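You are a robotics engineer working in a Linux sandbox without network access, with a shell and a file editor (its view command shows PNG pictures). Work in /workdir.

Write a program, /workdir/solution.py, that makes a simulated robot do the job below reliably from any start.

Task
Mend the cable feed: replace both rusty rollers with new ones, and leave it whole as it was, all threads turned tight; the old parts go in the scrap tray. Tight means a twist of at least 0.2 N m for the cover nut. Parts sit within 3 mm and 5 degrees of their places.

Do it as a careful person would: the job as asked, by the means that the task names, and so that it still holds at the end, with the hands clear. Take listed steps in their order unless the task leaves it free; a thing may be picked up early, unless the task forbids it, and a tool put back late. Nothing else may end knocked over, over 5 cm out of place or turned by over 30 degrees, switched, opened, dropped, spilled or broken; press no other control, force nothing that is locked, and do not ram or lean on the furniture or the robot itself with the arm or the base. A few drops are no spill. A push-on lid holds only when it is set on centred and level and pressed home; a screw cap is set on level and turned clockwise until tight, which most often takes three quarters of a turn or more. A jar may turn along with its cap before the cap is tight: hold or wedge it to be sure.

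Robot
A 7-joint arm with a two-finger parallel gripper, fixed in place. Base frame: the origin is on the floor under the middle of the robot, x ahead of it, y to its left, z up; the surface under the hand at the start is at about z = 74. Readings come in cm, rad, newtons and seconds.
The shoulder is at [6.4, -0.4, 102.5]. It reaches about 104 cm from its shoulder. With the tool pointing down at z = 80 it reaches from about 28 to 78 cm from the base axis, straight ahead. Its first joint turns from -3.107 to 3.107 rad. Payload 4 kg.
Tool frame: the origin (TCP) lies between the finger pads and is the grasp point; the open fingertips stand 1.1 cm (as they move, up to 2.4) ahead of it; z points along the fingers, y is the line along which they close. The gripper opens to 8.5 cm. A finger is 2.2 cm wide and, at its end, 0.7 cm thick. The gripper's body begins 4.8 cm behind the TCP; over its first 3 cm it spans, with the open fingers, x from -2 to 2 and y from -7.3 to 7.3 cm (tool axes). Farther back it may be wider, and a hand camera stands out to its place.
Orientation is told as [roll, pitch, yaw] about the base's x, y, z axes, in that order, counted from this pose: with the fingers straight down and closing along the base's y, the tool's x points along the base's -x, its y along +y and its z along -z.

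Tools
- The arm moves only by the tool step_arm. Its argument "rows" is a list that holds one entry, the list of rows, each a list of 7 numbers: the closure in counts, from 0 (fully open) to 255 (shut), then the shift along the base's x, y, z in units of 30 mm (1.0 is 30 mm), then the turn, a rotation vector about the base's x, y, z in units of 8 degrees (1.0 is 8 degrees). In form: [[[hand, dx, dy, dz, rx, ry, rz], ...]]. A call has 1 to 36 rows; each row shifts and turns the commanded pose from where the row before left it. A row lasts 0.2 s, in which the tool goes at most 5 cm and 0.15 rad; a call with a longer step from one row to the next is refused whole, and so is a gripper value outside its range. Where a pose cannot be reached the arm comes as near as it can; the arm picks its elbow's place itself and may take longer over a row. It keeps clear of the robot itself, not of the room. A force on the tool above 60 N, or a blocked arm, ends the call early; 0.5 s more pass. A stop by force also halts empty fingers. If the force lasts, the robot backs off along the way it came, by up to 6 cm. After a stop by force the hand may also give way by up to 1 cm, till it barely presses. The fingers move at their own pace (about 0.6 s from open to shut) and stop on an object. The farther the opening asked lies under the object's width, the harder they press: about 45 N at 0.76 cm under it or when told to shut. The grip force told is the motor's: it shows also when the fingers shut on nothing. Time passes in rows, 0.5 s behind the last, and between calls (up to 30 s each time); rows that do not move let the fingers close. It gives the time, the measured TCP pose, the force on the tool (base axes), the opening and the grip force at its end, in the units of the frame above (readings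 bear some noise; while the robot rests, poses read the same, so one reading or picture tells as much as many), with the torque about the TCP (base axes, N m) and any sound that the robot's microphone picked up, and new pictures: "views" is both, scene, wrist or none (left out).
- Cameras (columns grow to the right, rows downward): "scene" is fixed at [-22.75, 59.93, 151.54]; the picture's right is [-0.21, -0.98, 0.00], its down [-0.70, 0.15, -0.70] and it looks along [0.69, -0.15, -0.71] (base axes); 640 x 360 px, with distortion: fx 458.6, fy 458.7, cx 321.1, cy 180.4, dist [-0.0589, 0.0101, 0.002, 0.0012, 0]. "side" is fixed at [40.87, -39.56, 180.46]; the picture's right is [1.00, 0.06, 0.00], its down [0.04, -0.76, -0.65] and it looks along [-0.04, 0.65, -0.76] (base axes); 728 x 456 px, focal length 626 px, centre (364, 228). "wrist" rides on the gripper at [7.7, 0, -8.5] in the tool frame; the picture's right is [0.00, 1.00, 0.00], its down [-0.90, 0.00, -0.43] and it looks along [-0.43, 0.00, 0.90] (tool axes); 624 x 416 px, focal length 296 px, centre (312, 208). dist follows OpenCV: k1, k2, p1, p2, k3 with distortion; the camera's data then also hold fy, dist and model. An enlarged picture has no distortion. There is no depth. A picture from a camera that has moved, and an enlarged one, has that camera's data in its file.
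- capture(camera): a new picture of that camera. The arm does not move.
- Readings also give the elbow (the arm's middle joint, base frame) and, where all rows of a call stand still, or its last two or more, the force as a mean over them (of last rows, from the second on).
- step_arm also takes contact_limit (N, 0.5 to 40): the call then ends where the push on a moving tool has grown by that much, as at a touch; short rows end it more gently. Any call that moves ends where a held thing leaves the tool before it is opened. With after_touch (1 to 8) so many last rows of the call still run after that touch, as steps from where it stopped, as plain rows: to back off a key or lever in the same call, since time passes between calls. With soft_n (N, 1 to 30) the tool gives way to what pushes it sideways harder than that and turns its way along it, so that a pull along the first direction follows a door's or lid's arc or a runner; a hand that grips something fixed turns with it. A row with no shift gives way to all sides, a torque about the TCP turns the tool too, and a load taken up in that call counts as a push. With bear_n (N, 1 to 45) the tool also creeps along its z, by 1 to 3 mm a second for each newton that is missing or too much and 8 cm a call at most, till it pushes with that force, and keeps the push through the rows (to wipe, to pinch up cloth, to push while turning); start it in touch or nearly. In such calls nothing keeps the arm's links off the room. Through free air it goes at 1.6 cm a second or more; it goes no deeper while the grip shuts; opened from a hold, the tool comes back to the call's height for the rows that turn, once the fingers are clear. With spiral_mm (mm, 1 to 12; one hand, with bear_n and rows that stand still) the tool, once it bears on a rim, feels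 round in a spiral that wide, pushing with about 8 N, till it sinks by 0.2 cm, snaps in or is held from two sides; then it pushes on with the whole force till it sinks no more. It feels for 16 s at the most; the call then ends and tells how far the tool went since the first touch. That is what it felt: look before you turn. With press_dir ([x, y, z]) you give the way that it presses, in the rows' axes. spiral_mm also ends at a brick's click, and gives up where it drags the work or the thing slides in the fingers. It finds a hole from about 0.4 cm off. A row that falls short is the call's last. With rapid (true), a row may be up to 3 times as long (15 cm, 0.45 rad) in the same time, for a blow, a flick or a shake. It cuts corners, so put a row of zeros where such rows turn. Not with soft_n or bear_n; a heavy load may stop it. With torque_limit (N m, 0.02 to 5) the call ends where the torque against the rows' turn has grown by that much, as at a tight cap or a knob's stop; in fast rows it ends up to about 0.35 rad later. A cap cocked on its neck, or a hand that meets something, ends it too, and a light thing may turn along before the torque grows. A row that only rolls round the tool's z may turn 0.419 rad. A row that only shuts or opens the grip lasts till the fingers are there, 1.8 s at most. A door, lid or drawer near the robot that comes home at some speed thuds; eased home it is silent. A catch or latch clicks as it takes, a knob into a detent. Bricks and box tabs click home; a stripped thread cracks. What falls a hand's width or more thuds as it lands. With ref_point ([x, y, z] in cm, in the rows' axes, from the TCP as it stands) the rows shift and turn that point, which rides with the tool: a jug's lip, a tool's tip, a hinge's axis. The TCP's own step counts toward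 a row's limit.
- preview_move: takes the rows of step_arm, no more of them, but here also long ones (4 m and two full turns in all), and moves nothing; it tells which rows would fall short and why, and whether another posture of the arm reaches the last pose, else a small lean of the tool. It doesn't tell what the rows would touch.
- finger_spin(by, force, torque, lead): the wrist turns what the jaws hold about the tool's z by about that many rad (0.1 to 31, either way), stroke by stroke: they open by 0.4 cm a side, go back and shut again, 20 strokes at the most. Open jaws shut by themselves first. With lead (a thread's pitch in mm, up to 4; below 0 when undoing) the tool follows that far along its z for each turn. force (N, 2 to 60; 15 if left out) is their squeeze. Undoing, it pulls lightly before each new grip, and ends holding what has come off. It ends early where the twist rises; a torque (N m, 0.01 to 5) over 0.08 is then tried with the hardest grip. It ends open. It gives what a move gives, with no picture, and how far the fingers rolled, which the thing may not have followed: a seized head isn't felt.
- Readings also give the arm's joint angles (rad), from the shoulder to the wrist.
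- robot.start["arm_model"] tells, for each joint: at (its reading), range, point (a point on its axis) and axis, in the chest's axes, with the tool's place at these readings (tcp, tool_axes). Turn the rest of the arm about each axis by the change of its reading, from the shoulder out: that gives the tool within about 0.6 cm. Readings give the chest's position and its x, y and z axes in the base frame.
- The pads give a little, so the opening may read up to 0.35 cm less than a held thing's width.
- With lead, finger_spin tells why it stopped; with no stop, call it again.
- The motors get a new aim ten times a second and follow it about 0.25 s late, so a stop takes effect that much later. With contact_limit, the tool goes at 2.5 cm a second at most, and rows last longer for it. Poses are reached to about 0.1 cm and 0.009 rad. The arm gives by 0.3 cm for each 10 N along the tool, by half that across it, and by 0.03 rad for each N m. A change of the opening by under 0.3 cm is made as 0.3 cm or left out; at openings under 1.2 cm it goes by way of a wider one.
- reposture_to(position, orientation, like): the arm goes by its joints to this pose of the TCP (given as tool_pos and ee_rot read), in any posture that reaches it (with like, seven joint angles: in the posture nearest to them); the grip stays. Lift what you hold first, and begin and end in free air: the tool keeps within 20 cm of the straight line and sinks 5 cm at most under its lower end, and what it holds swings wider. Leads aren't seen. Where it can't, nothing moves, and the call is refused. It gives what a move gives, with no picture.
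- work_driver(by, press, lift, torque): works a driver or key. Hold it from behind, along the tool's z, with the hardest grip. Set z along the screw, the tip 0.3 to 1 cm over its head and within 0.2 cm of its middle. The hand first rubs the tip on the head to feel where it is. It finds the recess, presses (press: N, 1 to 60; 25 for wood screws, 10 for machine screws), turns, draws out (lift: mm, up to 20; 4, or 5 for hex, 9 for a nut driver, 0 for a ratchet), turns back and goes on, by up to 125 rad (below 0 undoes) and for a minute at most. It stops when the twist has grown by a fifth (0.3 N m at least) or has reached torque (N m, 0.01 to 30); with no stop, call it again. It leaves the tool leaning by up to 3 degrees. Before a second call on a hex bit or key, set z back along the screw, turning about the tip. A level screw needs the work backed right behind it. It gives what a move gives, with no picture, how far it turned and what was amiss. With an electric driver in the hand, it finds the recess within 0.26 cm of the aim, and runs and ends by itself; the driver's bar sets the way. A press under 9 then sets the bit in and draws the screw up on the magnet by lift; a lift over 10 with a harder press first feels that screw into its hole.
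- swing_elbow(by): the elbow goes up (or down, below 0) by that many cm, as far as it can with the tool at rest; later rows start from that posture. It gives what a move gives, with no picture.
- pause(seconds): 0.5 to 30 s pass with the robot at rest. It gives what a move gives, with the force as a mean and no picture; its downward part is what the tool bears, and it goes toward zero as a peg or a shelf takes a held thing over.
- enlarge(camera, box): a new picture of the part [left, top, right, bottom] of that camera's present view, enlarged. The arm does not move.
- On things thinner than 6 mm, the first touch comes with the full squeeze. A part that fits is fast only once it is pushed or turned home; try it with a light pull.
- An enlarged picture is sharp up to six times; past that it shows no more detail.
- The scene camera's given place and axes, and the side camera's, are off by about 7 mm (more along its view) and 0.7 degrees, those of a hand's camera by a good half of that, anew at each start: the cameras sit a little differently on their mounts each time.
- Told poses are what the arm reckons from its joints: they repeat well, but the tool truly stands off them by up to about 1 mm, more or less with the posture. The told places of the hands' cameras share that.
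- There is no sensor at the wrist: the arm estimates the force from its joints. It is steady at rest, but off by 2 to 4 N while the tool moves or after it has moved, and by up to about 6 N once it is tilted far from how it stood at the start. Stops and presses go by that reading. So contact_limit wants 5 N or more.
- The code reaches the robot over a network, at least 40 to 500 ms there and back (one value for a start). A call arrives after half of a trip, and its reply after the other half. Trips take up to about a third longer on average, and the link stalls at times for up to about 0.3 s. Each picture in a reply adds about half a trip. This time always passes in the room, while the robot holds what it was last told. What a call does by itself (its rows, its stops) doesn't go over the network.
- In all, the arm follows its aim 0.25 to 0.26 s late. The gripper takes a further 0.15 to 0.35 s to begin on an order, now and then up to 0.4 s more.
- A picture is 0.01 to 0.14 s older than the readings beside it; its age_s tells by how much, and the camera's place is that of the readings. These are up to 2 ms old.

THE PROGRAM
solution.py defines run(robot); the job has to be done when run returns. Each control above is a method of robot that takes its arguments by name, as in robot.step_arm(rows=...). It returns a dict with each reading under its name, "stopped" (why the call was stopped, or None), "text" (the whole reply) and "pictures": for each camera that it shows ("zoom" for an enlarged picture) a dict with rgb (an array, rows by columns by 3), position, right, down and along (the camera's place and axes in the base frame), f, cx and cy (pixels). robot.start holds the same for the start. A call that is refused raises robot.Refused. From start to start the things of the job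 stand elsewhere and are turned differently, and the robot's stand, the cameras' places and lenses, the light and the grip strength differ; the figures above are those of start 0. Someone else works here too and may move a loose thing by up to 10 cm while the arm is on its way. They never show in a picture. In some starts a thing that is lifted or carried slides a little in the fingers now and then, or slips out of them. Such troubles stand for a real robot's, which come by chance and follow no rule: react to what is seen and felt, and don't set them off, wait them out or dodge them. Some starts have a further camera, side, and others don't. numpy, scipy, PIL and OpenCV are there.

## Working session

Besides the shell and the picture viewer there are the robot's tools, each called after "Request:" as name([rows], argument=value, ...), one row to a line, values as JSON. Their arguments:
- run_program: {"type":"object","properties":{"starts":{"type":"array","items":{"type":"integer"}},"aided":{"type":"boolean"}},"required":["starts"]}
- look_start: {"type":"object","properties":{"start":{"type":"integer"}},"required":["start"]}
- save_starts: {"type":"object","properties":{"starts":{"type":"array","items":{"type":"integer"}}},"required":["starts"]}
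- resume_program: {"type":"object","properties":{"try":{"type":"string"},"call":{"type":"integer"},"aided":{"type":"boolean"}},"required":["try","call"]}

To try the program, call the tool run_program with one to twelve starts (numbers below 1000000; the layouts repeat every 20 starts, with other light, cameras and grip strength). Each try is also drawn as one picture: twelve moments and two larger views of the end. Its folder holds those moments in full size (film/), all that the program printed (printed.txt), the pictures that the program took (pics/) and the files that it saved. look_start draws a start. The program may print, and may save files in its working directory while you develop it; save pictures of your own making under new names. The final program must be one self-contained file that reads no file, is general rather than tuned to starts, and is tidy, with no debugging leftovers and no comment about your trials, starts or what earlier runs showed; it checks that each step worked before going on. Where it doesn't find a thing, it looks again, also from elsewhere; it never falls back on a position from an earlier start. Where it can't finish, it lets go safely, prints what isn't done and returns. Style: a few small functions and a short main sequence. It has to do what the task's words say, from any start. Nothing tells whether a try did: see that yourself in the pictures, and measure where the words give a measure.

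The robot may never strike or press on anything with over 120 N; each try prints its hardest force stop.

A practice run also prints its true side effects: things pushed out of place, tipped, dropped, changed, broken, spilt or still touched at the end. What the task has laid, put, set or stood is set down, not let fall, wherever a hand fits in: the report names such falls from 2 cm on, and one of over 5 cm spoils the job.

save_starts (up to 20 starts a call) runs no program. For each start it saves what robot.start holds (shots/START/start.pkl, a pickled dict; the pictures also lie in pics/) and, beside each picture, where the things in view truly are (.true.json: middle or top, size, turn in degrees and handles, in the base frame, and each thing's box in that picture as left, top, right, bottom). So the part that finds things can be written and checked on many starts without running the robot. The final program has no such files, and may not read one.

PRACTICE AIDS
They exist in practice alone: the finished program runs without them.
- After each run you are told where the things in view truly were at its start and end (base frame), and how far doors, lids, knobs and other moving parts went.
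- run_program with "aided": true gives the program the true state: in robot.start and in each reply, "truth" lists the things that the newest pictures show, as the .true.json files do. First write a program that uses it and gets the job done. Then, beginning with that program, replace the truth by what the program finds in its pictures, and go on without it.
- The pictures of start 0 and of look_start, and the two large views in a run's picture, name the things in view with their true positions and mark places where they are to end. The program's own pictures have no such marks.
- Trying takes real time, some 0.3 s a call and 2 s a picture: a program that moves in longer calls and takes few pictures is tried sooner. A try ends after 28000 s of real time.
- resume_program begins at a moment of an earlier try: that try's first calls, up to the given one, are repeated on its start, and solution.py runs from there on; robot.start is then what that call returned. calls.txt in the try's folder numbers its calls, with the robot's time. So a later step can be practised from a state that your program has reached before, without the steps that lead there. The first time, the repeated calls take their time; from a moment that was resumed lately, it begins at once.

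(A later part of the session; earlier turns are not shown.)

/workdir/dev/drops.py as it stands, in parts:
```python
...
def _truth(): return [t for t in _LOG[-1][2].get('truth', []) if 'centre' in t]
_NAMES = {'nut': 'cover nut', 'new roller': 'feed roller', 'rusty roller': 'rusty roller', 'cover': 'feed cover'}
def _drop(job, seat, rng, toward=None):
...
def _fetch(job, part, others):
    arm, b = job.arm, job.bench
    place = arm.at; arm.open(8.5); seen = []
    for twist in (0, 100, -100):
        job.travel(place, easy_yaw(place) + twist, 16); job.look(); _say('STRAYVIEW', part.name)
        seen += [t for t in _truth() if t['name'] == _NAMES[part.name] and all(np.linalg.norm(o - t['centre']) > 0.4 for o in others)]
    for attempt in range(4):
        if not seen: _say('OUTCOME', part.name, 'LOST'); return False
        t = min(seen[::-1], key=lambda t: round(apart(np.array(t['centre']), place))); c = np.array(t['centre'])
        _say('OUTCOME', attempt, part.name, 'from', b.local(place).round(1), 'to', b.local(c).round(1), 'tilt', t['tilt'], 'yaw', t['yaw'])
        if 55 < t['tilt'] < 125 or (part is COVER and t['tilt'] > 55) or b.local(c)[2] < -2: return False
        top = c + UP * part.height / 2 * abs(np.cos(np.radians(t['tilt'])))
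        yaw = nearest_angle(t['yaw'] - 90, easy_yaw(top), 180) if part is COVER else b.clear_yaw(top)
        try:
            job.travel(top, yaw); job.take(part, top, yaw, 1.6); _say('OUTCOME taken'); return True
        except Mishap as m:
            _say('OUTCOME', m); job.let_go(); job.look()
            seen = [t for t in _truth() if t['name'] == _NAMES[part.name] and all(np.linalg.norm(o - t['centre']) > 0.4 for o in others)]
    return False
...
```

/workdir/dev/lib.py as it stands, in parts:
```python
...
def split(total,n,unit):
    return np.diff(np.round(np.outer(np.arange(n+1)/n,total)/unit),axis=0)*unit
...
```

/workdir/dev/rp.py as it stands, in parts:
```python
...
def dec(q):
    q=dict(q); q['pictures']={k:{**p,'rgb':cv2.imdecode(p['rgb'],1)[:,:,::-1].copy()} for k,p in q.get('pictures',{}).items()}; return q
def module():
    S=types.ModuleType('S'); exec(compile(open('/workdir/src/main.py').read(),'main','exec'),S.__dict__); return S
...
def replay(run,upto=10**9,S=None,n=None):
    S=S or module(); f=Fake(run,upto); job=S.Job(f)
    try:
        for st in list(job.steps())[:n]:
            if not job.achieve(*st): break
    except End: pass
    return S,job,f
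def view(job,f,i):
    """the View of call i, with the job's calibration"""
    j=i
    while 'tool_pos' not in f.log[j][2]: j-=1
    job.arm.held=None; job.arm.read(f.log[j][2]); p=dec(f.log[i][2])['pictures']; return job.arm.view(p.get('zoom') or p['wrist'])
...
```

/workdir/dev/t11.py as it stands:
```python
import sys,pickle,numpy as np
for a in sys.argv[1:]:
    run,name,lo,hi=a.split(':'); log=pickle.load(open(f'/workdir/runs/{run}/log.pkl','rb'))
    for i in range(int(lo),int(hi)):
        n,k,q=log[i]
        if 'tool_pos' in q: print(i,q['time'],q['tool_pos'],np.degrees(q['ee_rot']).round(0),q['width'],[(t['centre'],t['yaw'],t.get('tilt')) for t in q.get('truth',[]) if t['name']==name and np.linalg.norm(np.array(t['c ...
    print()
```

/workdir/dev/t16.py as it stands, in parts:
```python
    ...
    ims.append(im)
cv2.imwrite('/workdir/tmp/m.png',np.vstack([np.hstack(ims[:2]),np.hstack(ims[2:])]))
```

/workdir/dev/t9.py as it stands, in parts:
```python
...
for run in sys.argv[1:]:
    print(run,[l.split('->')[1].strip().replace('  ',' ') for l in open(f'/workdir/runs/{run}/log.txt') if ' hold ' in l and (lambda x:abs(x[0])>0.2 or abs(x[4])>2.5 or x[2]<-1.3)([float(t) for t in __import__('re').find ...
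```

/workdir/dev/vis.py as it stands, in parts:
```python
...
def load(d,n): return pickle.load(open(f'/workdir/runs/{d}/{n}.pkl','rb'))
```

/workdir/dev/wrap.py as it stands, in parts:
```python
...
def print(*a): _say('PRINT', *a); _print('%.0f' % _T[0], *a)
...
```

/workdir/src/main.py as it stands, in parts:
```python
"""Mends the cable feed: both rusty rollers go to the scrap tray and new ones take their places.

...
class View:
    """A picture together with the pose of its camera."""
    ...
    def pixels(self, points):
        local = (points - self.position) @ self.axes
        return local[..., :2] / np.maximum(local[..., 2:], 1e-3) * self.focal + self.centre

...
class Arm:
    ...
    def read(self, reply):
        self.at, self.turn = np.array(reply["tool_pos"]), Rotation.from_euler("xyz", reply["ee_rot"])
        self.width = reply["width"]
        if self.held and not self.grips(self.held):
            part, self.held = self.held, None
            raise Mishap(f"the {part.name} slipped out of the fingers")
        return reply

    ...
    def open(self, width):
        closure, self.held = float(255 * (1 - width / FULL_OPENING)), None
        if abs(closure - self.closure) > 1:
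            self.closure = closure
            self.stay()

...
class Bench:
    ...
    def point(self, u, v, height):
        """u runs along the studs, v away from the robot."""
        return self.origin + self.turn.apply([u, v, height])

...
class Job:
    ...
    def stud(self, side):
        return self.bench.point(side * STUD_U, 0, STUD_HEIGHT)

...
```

```bash
cd /workdir/dev && python3 t11.py "016_start11:cover nut:134:143" "016_start11:feed roller:258:265" "016_start12:feed roller:409:425"; grep -E "#(13[6-9]|14[0-3]) " ../runs/016_start11/log.txt | cut -c1-250;  grep -E "#(26[0-4]) " ../runs/016_start11/log.txt | cut -c1-250; python3 t11.py "016_start3:cover nut:183:189" "016_start3:cover nut:221:227"
```

```text
134 317.1 [48.55, 28.51, 81.14] [  -0.    0. -146.] 4.04 [([48.6, 28.5, 74.7], -115.0, 0)] 
135 320.0 [48.47, 28.45, 78.8] [  -0.    0. -146.] 4.04 [([48.6, 28.5, 74.7], -115.0, 0)] 
136 322.6 [48.46, 28.46, 76.59] [  -0.    0. -146.] 4.04 [([48.6, 28.5, 74.7], -115.0, 0)] 
137 324.1 [48.49, 28.43, 76.54] [   0.   -0. -146.] 2.48 [([48.6, 28.5, 74.8], -115.0, 1)] 
138 325.9 [48.49, 28.43, 78.32] [   0.   -0. -146.] 2.48 [([48.6, 28.5, 76.5], -115.0, 1)] 
139 327.4 [48.45, 28.42, 86.97] [   0.    0. -146.] 2.48 [([48.6, 28.5, 85.2], -115.0, 1)] 
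140 329.0 [33.03, 34.72, 86.91] [   0.    0. -159.] 0.0 [([27.7, 35.3, 74.7], -104.0, 0), ([38.4, 29.5, 75.1], -12.0, 33)] stopped in row 5: the held thi
141 330.3 [33.04, 34.73, 86.93] [   0.    0. -159.] 3.4 [([27.7, 35.3, 74.7], -104.0, 0), ([39.1, 29.8, 75.0], -37.0, 49)] 
142 331.3 [33.03, 34.73, 86.92] [   0.    0. -159.] 3.4 [([27.7, 35.3, 74.7], -104.0, 0), ([39.1, 29.8, 75.0], -37.0, 49)] 

258 553.7 [33.67, 26.47, 81.1] [  -0.   -0. -136.] 4.72 [([33.7, 26.6, 74.8], 162.0, 0), ([28.3, 32.2, 75.6], 133.0, 90)] 
259 556.6 [33.64, 26.57, 78.8] [   0.    0. -136.] 4.72 [([33.7, 26.6, 74.8], 162.0, 0), ([28.3, 32.2, 75.6], 133.0, 90)] 
260 559.2 [33.59, 26.47, 76.63] [   0.    0. -136.] 4.72 [([33.7, 26.6, 74.8], 162.0, 0), ([28.3, 32.2, 75.6], 133.0, 90)] 
261 561.3 [33.59, 26.43, 76.64] [   0.   -0. -136.] 3.16 [([33.7, 26.5, 74.9], 162.0, 0), ([28.3, 32.2, 75.6], 133.0, 90)] 
262 563.3 [33.66, 26.48, 79.31] [   0.   -0. -136.] 2.08 [([33.4, 26.8, 74.8], 167.0, 0), ([28.3, 32.2, 75.6], 133.0, 90)] stopped in row 7: the held thi
263 564.8 [33.67, 26.48, 79.32] [   0.   -0. -136.] 3.4 [([33.4, 26.8, 74.8], 167.0, 0), ([28.3, 32.2, 75.6], 133.0, 90)] 
264 566.0 [33.63, 26.54, 86.94] [   0.    0. -136.] 3.4 [([33.4, 26.8, 74.8], 167.0, 0), ([28.3, 32.2, 75.6], 133.0, 90)] 

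409 747.2 [50.73, 43.59, 86.96] [ 0.  0. 14.] 4.72 [([50.7, 43.6, 78.2], -42.0, 0)] 
410 751.8 [50.67, 43.58, 82.13] [ 0.  0. 14.] 4.72 [([50.7, 43.6, 78.2], -42.0, 0), ([37.4, 46.1, 74.8], -107.0, 0)] 
411 754.2 [50.7, 43.68, 80.06] [-0. -0. 14.] 4.72 [([50.7, 43.6, 78.2], -42.0, 0), ([37.4, 46.1, 74.8], -107.0, 0)] 
412 756.0 [50.7, 43.67, 80.08] [-0. -0. 14.] 3.11 [([50.7, 43.6, 78.3], -42.0, 0), ([37.4, 46.1, 74.8], -107.0, 0)] 
413 758.2 [50.72, 43.63, 82.83] [-0. -0. 14.] 0.0 [([50.6, 43.6, 78.2], -35.0, 0), ([37.4, 46.1, 74.8], -107.0, 0)] stopped in row 7: the held thi
414 759.5 [50.72, 43.62, 82.82] [-0. -0. 14.] 3.4 [([50.6, 43.6, 78.2], -35.0, 0), ([37.4, 46.1, 74.8], -107.0, 0)] 
415 760.5 [50.69, 43.68, 87.09] [-0. -0. 14.] 3.4 [([50.6, 43.6, 78.2], -35.0, 0)] 
416 761.3 [50.75, 43.57, 86.92] [-0.  0. 14.] 3.4 [([50.6, 43.6, 78.2], -35.0, 0)] 
417 762.1 [50.76, 43.58, 86.91] [-0.  0. 14.] 3.4 [([50.6, 43.6, 78.2], -35.0, 0)] 
418 763.0 [50.63, 43.64, 86.96] [ 0. -0. 14.] 3.4 [([50.6, 43.6, 78.2], -35.0, 0)] 
419 764.1 [50.63, 43.63, 86.97] [ 0. -0. 14.] 4.81 [([50.6, 43.6, 78.2], -35.0, 0)] 
420 768.7 [50.6, 43.56, 82.17] [-0.  0. 14.] 4.81 [([50.6, 43.6, 78.2], -35.0, 0), ([37.4, 46.1, 74.8], -107.0, 0)] 
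421 771.1 [50.55, 43.57, 79.99] [-0. -0. 14.] 4.81 [([50.6, 43.6, 78.2], -35.0, 0), ([37.4, 46.1, 74.8], -107.0, 0)] 
422 772.8 [50.54, 43.59, 80.01] [-0. -0. 14.] 3.2 [([50.6, 43.6, 78.3], -35.0, 0), ([37.4, 46.1, 74.8], -107.0, 0)] 
423 774.6 [50.56, 43.58, 82.7] [-0. -0. 14.] 0.0 [([50.6, 43.6, 78.2], -35.0, 0), ([37.4, 46.1, 74.8], -107.0, 0)] stopped in row 7: the held thi
424 776.0 [50.56, 43.58, 82.71] [-0. -0. 14.] 3.4 [([50.6, 43.6, 78.2], -35.0, 0), ([37.4, 46.1, 74.8], -107.0, 0)] 

 322.6 #136    . step_a 9 {'contact_limit': 7} [48.46, 28.46, 76.59] [  -0.1    0.  -146.1] F [0.6, 1.3, 1.2] Mz 0.27 w 4.04 0.0
 324.1 #137    . step_a 1  [48.49, 28.43, 76.54] [   0.1   -0.2 -146.1] F [0.6, 1.6, -1.1] Mz 0.14 w 2.48 38.3
 325.9 #138    . step_a 5 {'contact_limit': 12} [48.49, 28.43, 78.32] [   0.1   -0.1 -146.1] F [0.5, 3.0, 0.0] Mz -0.04 w 2.48 38.3
 327.4 #139    . step_a 3  [48.45, 28.42, 86.97] [   0.2    0.  -146.1] F [0.0, 1.4, -0.3] Mz 0.09 w 2.48 39.1
 329.0 #140    . step_a 6  [33.03, 34.72, 86.91] [   0.4    0.2 -159.1] F [0.9, 1.3, 0.2] Mz 0.16 w 0.0 26.8 heard: thud stopped in row 5: the held thing left the tool; the commanded pose is now the measured one
 329.0 #140 TRUTH cover nut [38.4, 29.5, 75.1] yaw -12.0 tilt 33 
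 329.0 #140 OUTCOME series the nut slipped out of the fingers
 330.3 #141    . step_a 1  [33.04, 34.73, 86.93] [   0.3    0.2 -159.1] F [1.2, 0.7, 0.6] Mz 0.03 w 3.4 0.1
 330.3 #141 TRUTH cover nut [39.1, 29.8, 75.0] yaw -37.0 tilt 49 
 331.3 #142    . step_a 1  [33.03, 34.73, 86.92] [   0.3    0.2 -159.1] F [1.0, 0.9, 0.7] Mz 0.03 w 3.4 0.1
 332.9 #143    . step_a 4  [38.57, 38.48, 86.89] [  -0.4   -0.3 -134.8] F [0.0, 2.4, -1.9] Mz 0.2 w 3.4 0.1
 559.2 #260    . step_a 9 {'contact_limit': 7} [33.59, 26.47, 76.63] [   0.     0.1 -136.3] F [1.0, 1.6, 1.0] Mz 0.12 w 4.72 0.1
 561.3 #261    . step_a 1  [33.59, 26.43, 76.64] [   0.2   -0.2 -136.4] F [1.2, 2.2, 1.2] Mz 0.14 w 3.16 38.6
 563.3 #262    . step_a 7 {'contact_limit': 12} [33.66, 26.48, 79.31] [   0.3   -0.1 -136.4] F [-0.2, 1.4, 0.3] Mz -0.07 w 2.08 0.1 stopped in row 7: the held thing left the tool; the commanded pose is now the measured one
 563.3 #262 TRUTH feed roller [33.4, 26.8, 74.8] yaw 167.0 tilt 0 
 563.3 #262 OUTCOME series the new roller slipped out of the fingers
 564.8 #263    . step_a 1  [33.67, 26.48, 79.32] [   0.3   -0.1 -136.4] F [-0.4, 1.4, 0.5] Mz -0.07 w 3.4 0.1
 566.0 #264    . step_a 2  [33.63, 26.54, 86.94] [   0.     0.  -136.3] F [-0.5, 3.0, 0.9] Mz -0.14 w 3.4 0.1
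183 366.1 [35.26, 20.98, 85.98] [   0.    0. -157.] 3.25 [([34.9, 19.6, 74.7], 161.0, 180)] 
184 368.3 [35.26, 20.98, 85.97] [   0.    0. -157.] 3.25 [([34.9, 19.6, 74.7], 161.0, 180)] 
185 369.8 [35.26, 20.98, 85.97] [   0.    0. -157.] 8.48 [([34.9, 19.6, 74.7], 161.0, 180)] 
186 370.6 [35.23, 20.94, 87.04] [   0.    0. -157.] 8.48 [([34.9, 19.6, 74.7], 161.0, 180)] 
187 371.5 [35.29, 21.02, 89.89] [  -0.   -0. -145.] 8.48 [([34.9, 19.6, 74.7], 161.0, 180)] 
188 372.3 [35.31, 21.02, 89.9] [  -0.   -0. -145.] 8.48 [([34.9, 19.6, 74.7], 161.0, 180)] 

221 429.1 [37.53, 22.5, 86.9] [   0.   -0. -127.] 2.49 [([37.5, 22.3, 85.1], -176.0, 180)] 
222 430.1 [35.62, 20.15, 86.98] [   0.    0. -127.] 3.33 [([36.7, 20.9, 74.8], 177.0, 179)] 
223 432.2 [35.59, 20.14, 86.92] [   0.   -0. -127.] 3.33 [([36.6, 20.9, 74.7], 179.0, 180)] 
224 433.8 [35.59, 20.14, 86.92] [   0.   -0. -127.] 8.48 [([36.6, 20.9, 74.7], 179.0, 180)] 
225 434.9 [35.57, 20.22, 89.95] [   0.    0. -146.] 8.48 [([36.6, 20.9, 74.7], 179.0, 180)] 
226 435.7 [35.56, 20.22, 89.98] [   0.    0. -146.] 8.48 [([36.6, 20.9, 74.7], 179.0, 180)] 
```

```bash
cd /workdir/dev && cat > mkstray.py <<'E'
import sys,glob,re; from rp import *
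out=[]
NAMES = {'nut': 'cover nut', 'new roller': 'feed roller', 'rusty roller': 'rusty roller', 'cover': 'feed cover'}
for run in [r.split('/')[-1] for r in sorted(glob.glob('/workdir/runs/016_*'))]:
    S,job,f=replay(run,n=2); lines=open(f'/workdir/runs/{run}/log.txt').read().split('\n')
    sv=[(int(re.search(r'#(\d+)',l)[1]),l.split('STRAYVIEW ')[1]) for l in lines if 'STRAYVIEW' in l]
    for k in range(0,len(sv)-2,3):
        l=[l for l in lines if 'OUTCOME 0' in l and f'#{sv[k+2][0]} ' in l][0]
        to=np.array([float(x) for x in re.search(r'to \[(.*?)\]',l)[1].split()]); fr=np.array([float(x) for x in re.search(r'from \[(.*?)\]',l)[1].split()]); tilt=int(re.search(r'tilt (\d+)',l)[1])
        views=[]
        for i,name in sv[k:k+3]:
            v=view(job,f,i); views.append(dict(i=i,pic=f.log[i][2]['pictures']['wrist'],pos=v.position,axes=v.axes,truth=[t for t in f.log[i][2]['truth'] if 'centre' in t]))
        b=job.bench
        out.append(dict(run=run,name=name,to=b.point(*to),local=to,fr=b.point(*fr),tilt=tilt,views=views,studs=np.array([job.stud(-1),job.stud(1)]),bare=b.bare,tray=job.tray_place))
pickle.dump(out,open('/workdir/tmp/strays.pkl','wb')); print(len(out))
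E
python3 mkstray.py; cat > t17.py <<'E'
from rp import *
S=module(); D=pickle.load(open('/workdir/tmp/strays.pkl','rb')); ims=[]
for k,d in enumerate(D):
    if d['local'][2]<-2 or (d['tilt'] in (0,180) and d['local'][2]<1.05 and not (d['name']=='nut' and k%3==0)) or (abs(d['local'][1]-2.15)<0.2 and d['name']!='nut'): continue
    row=[]
    for w in d['views']:
        v=S.View(dec({'pictures':{'z':w['pic']}})['pictures']['z'],w['pos'],w['axes']); p=v.pixels(d['to'])
        r=90 if d['name']=='cover' else 42
        row.append(cv2.resize(cv2.getRectSubPix(v.rgb[:,:,::-1].astype(np.uint8),(2*r,2*r),tuple(map(float,p))),(156,156),interpolation=cv2.INTER_CUBIC))
    im=np.hstack(row); cv2.putText(im,f"{k} t{d['tilt']} z{d['local'][2]}",(3,12),0,0.45,(255,255,0),1); im[:,-3:]=0; ims.append(im)
while len(ims)%4: ims.append(0*ims[0])
cv2.imwrite('/workdir/tmp/m.png',np.vstack([np.hstack(ims[i:i+4]) for i in range(0,len(ims),4)])); print(len(ims))
E
python3 t17.py
```

```text
59
32
```

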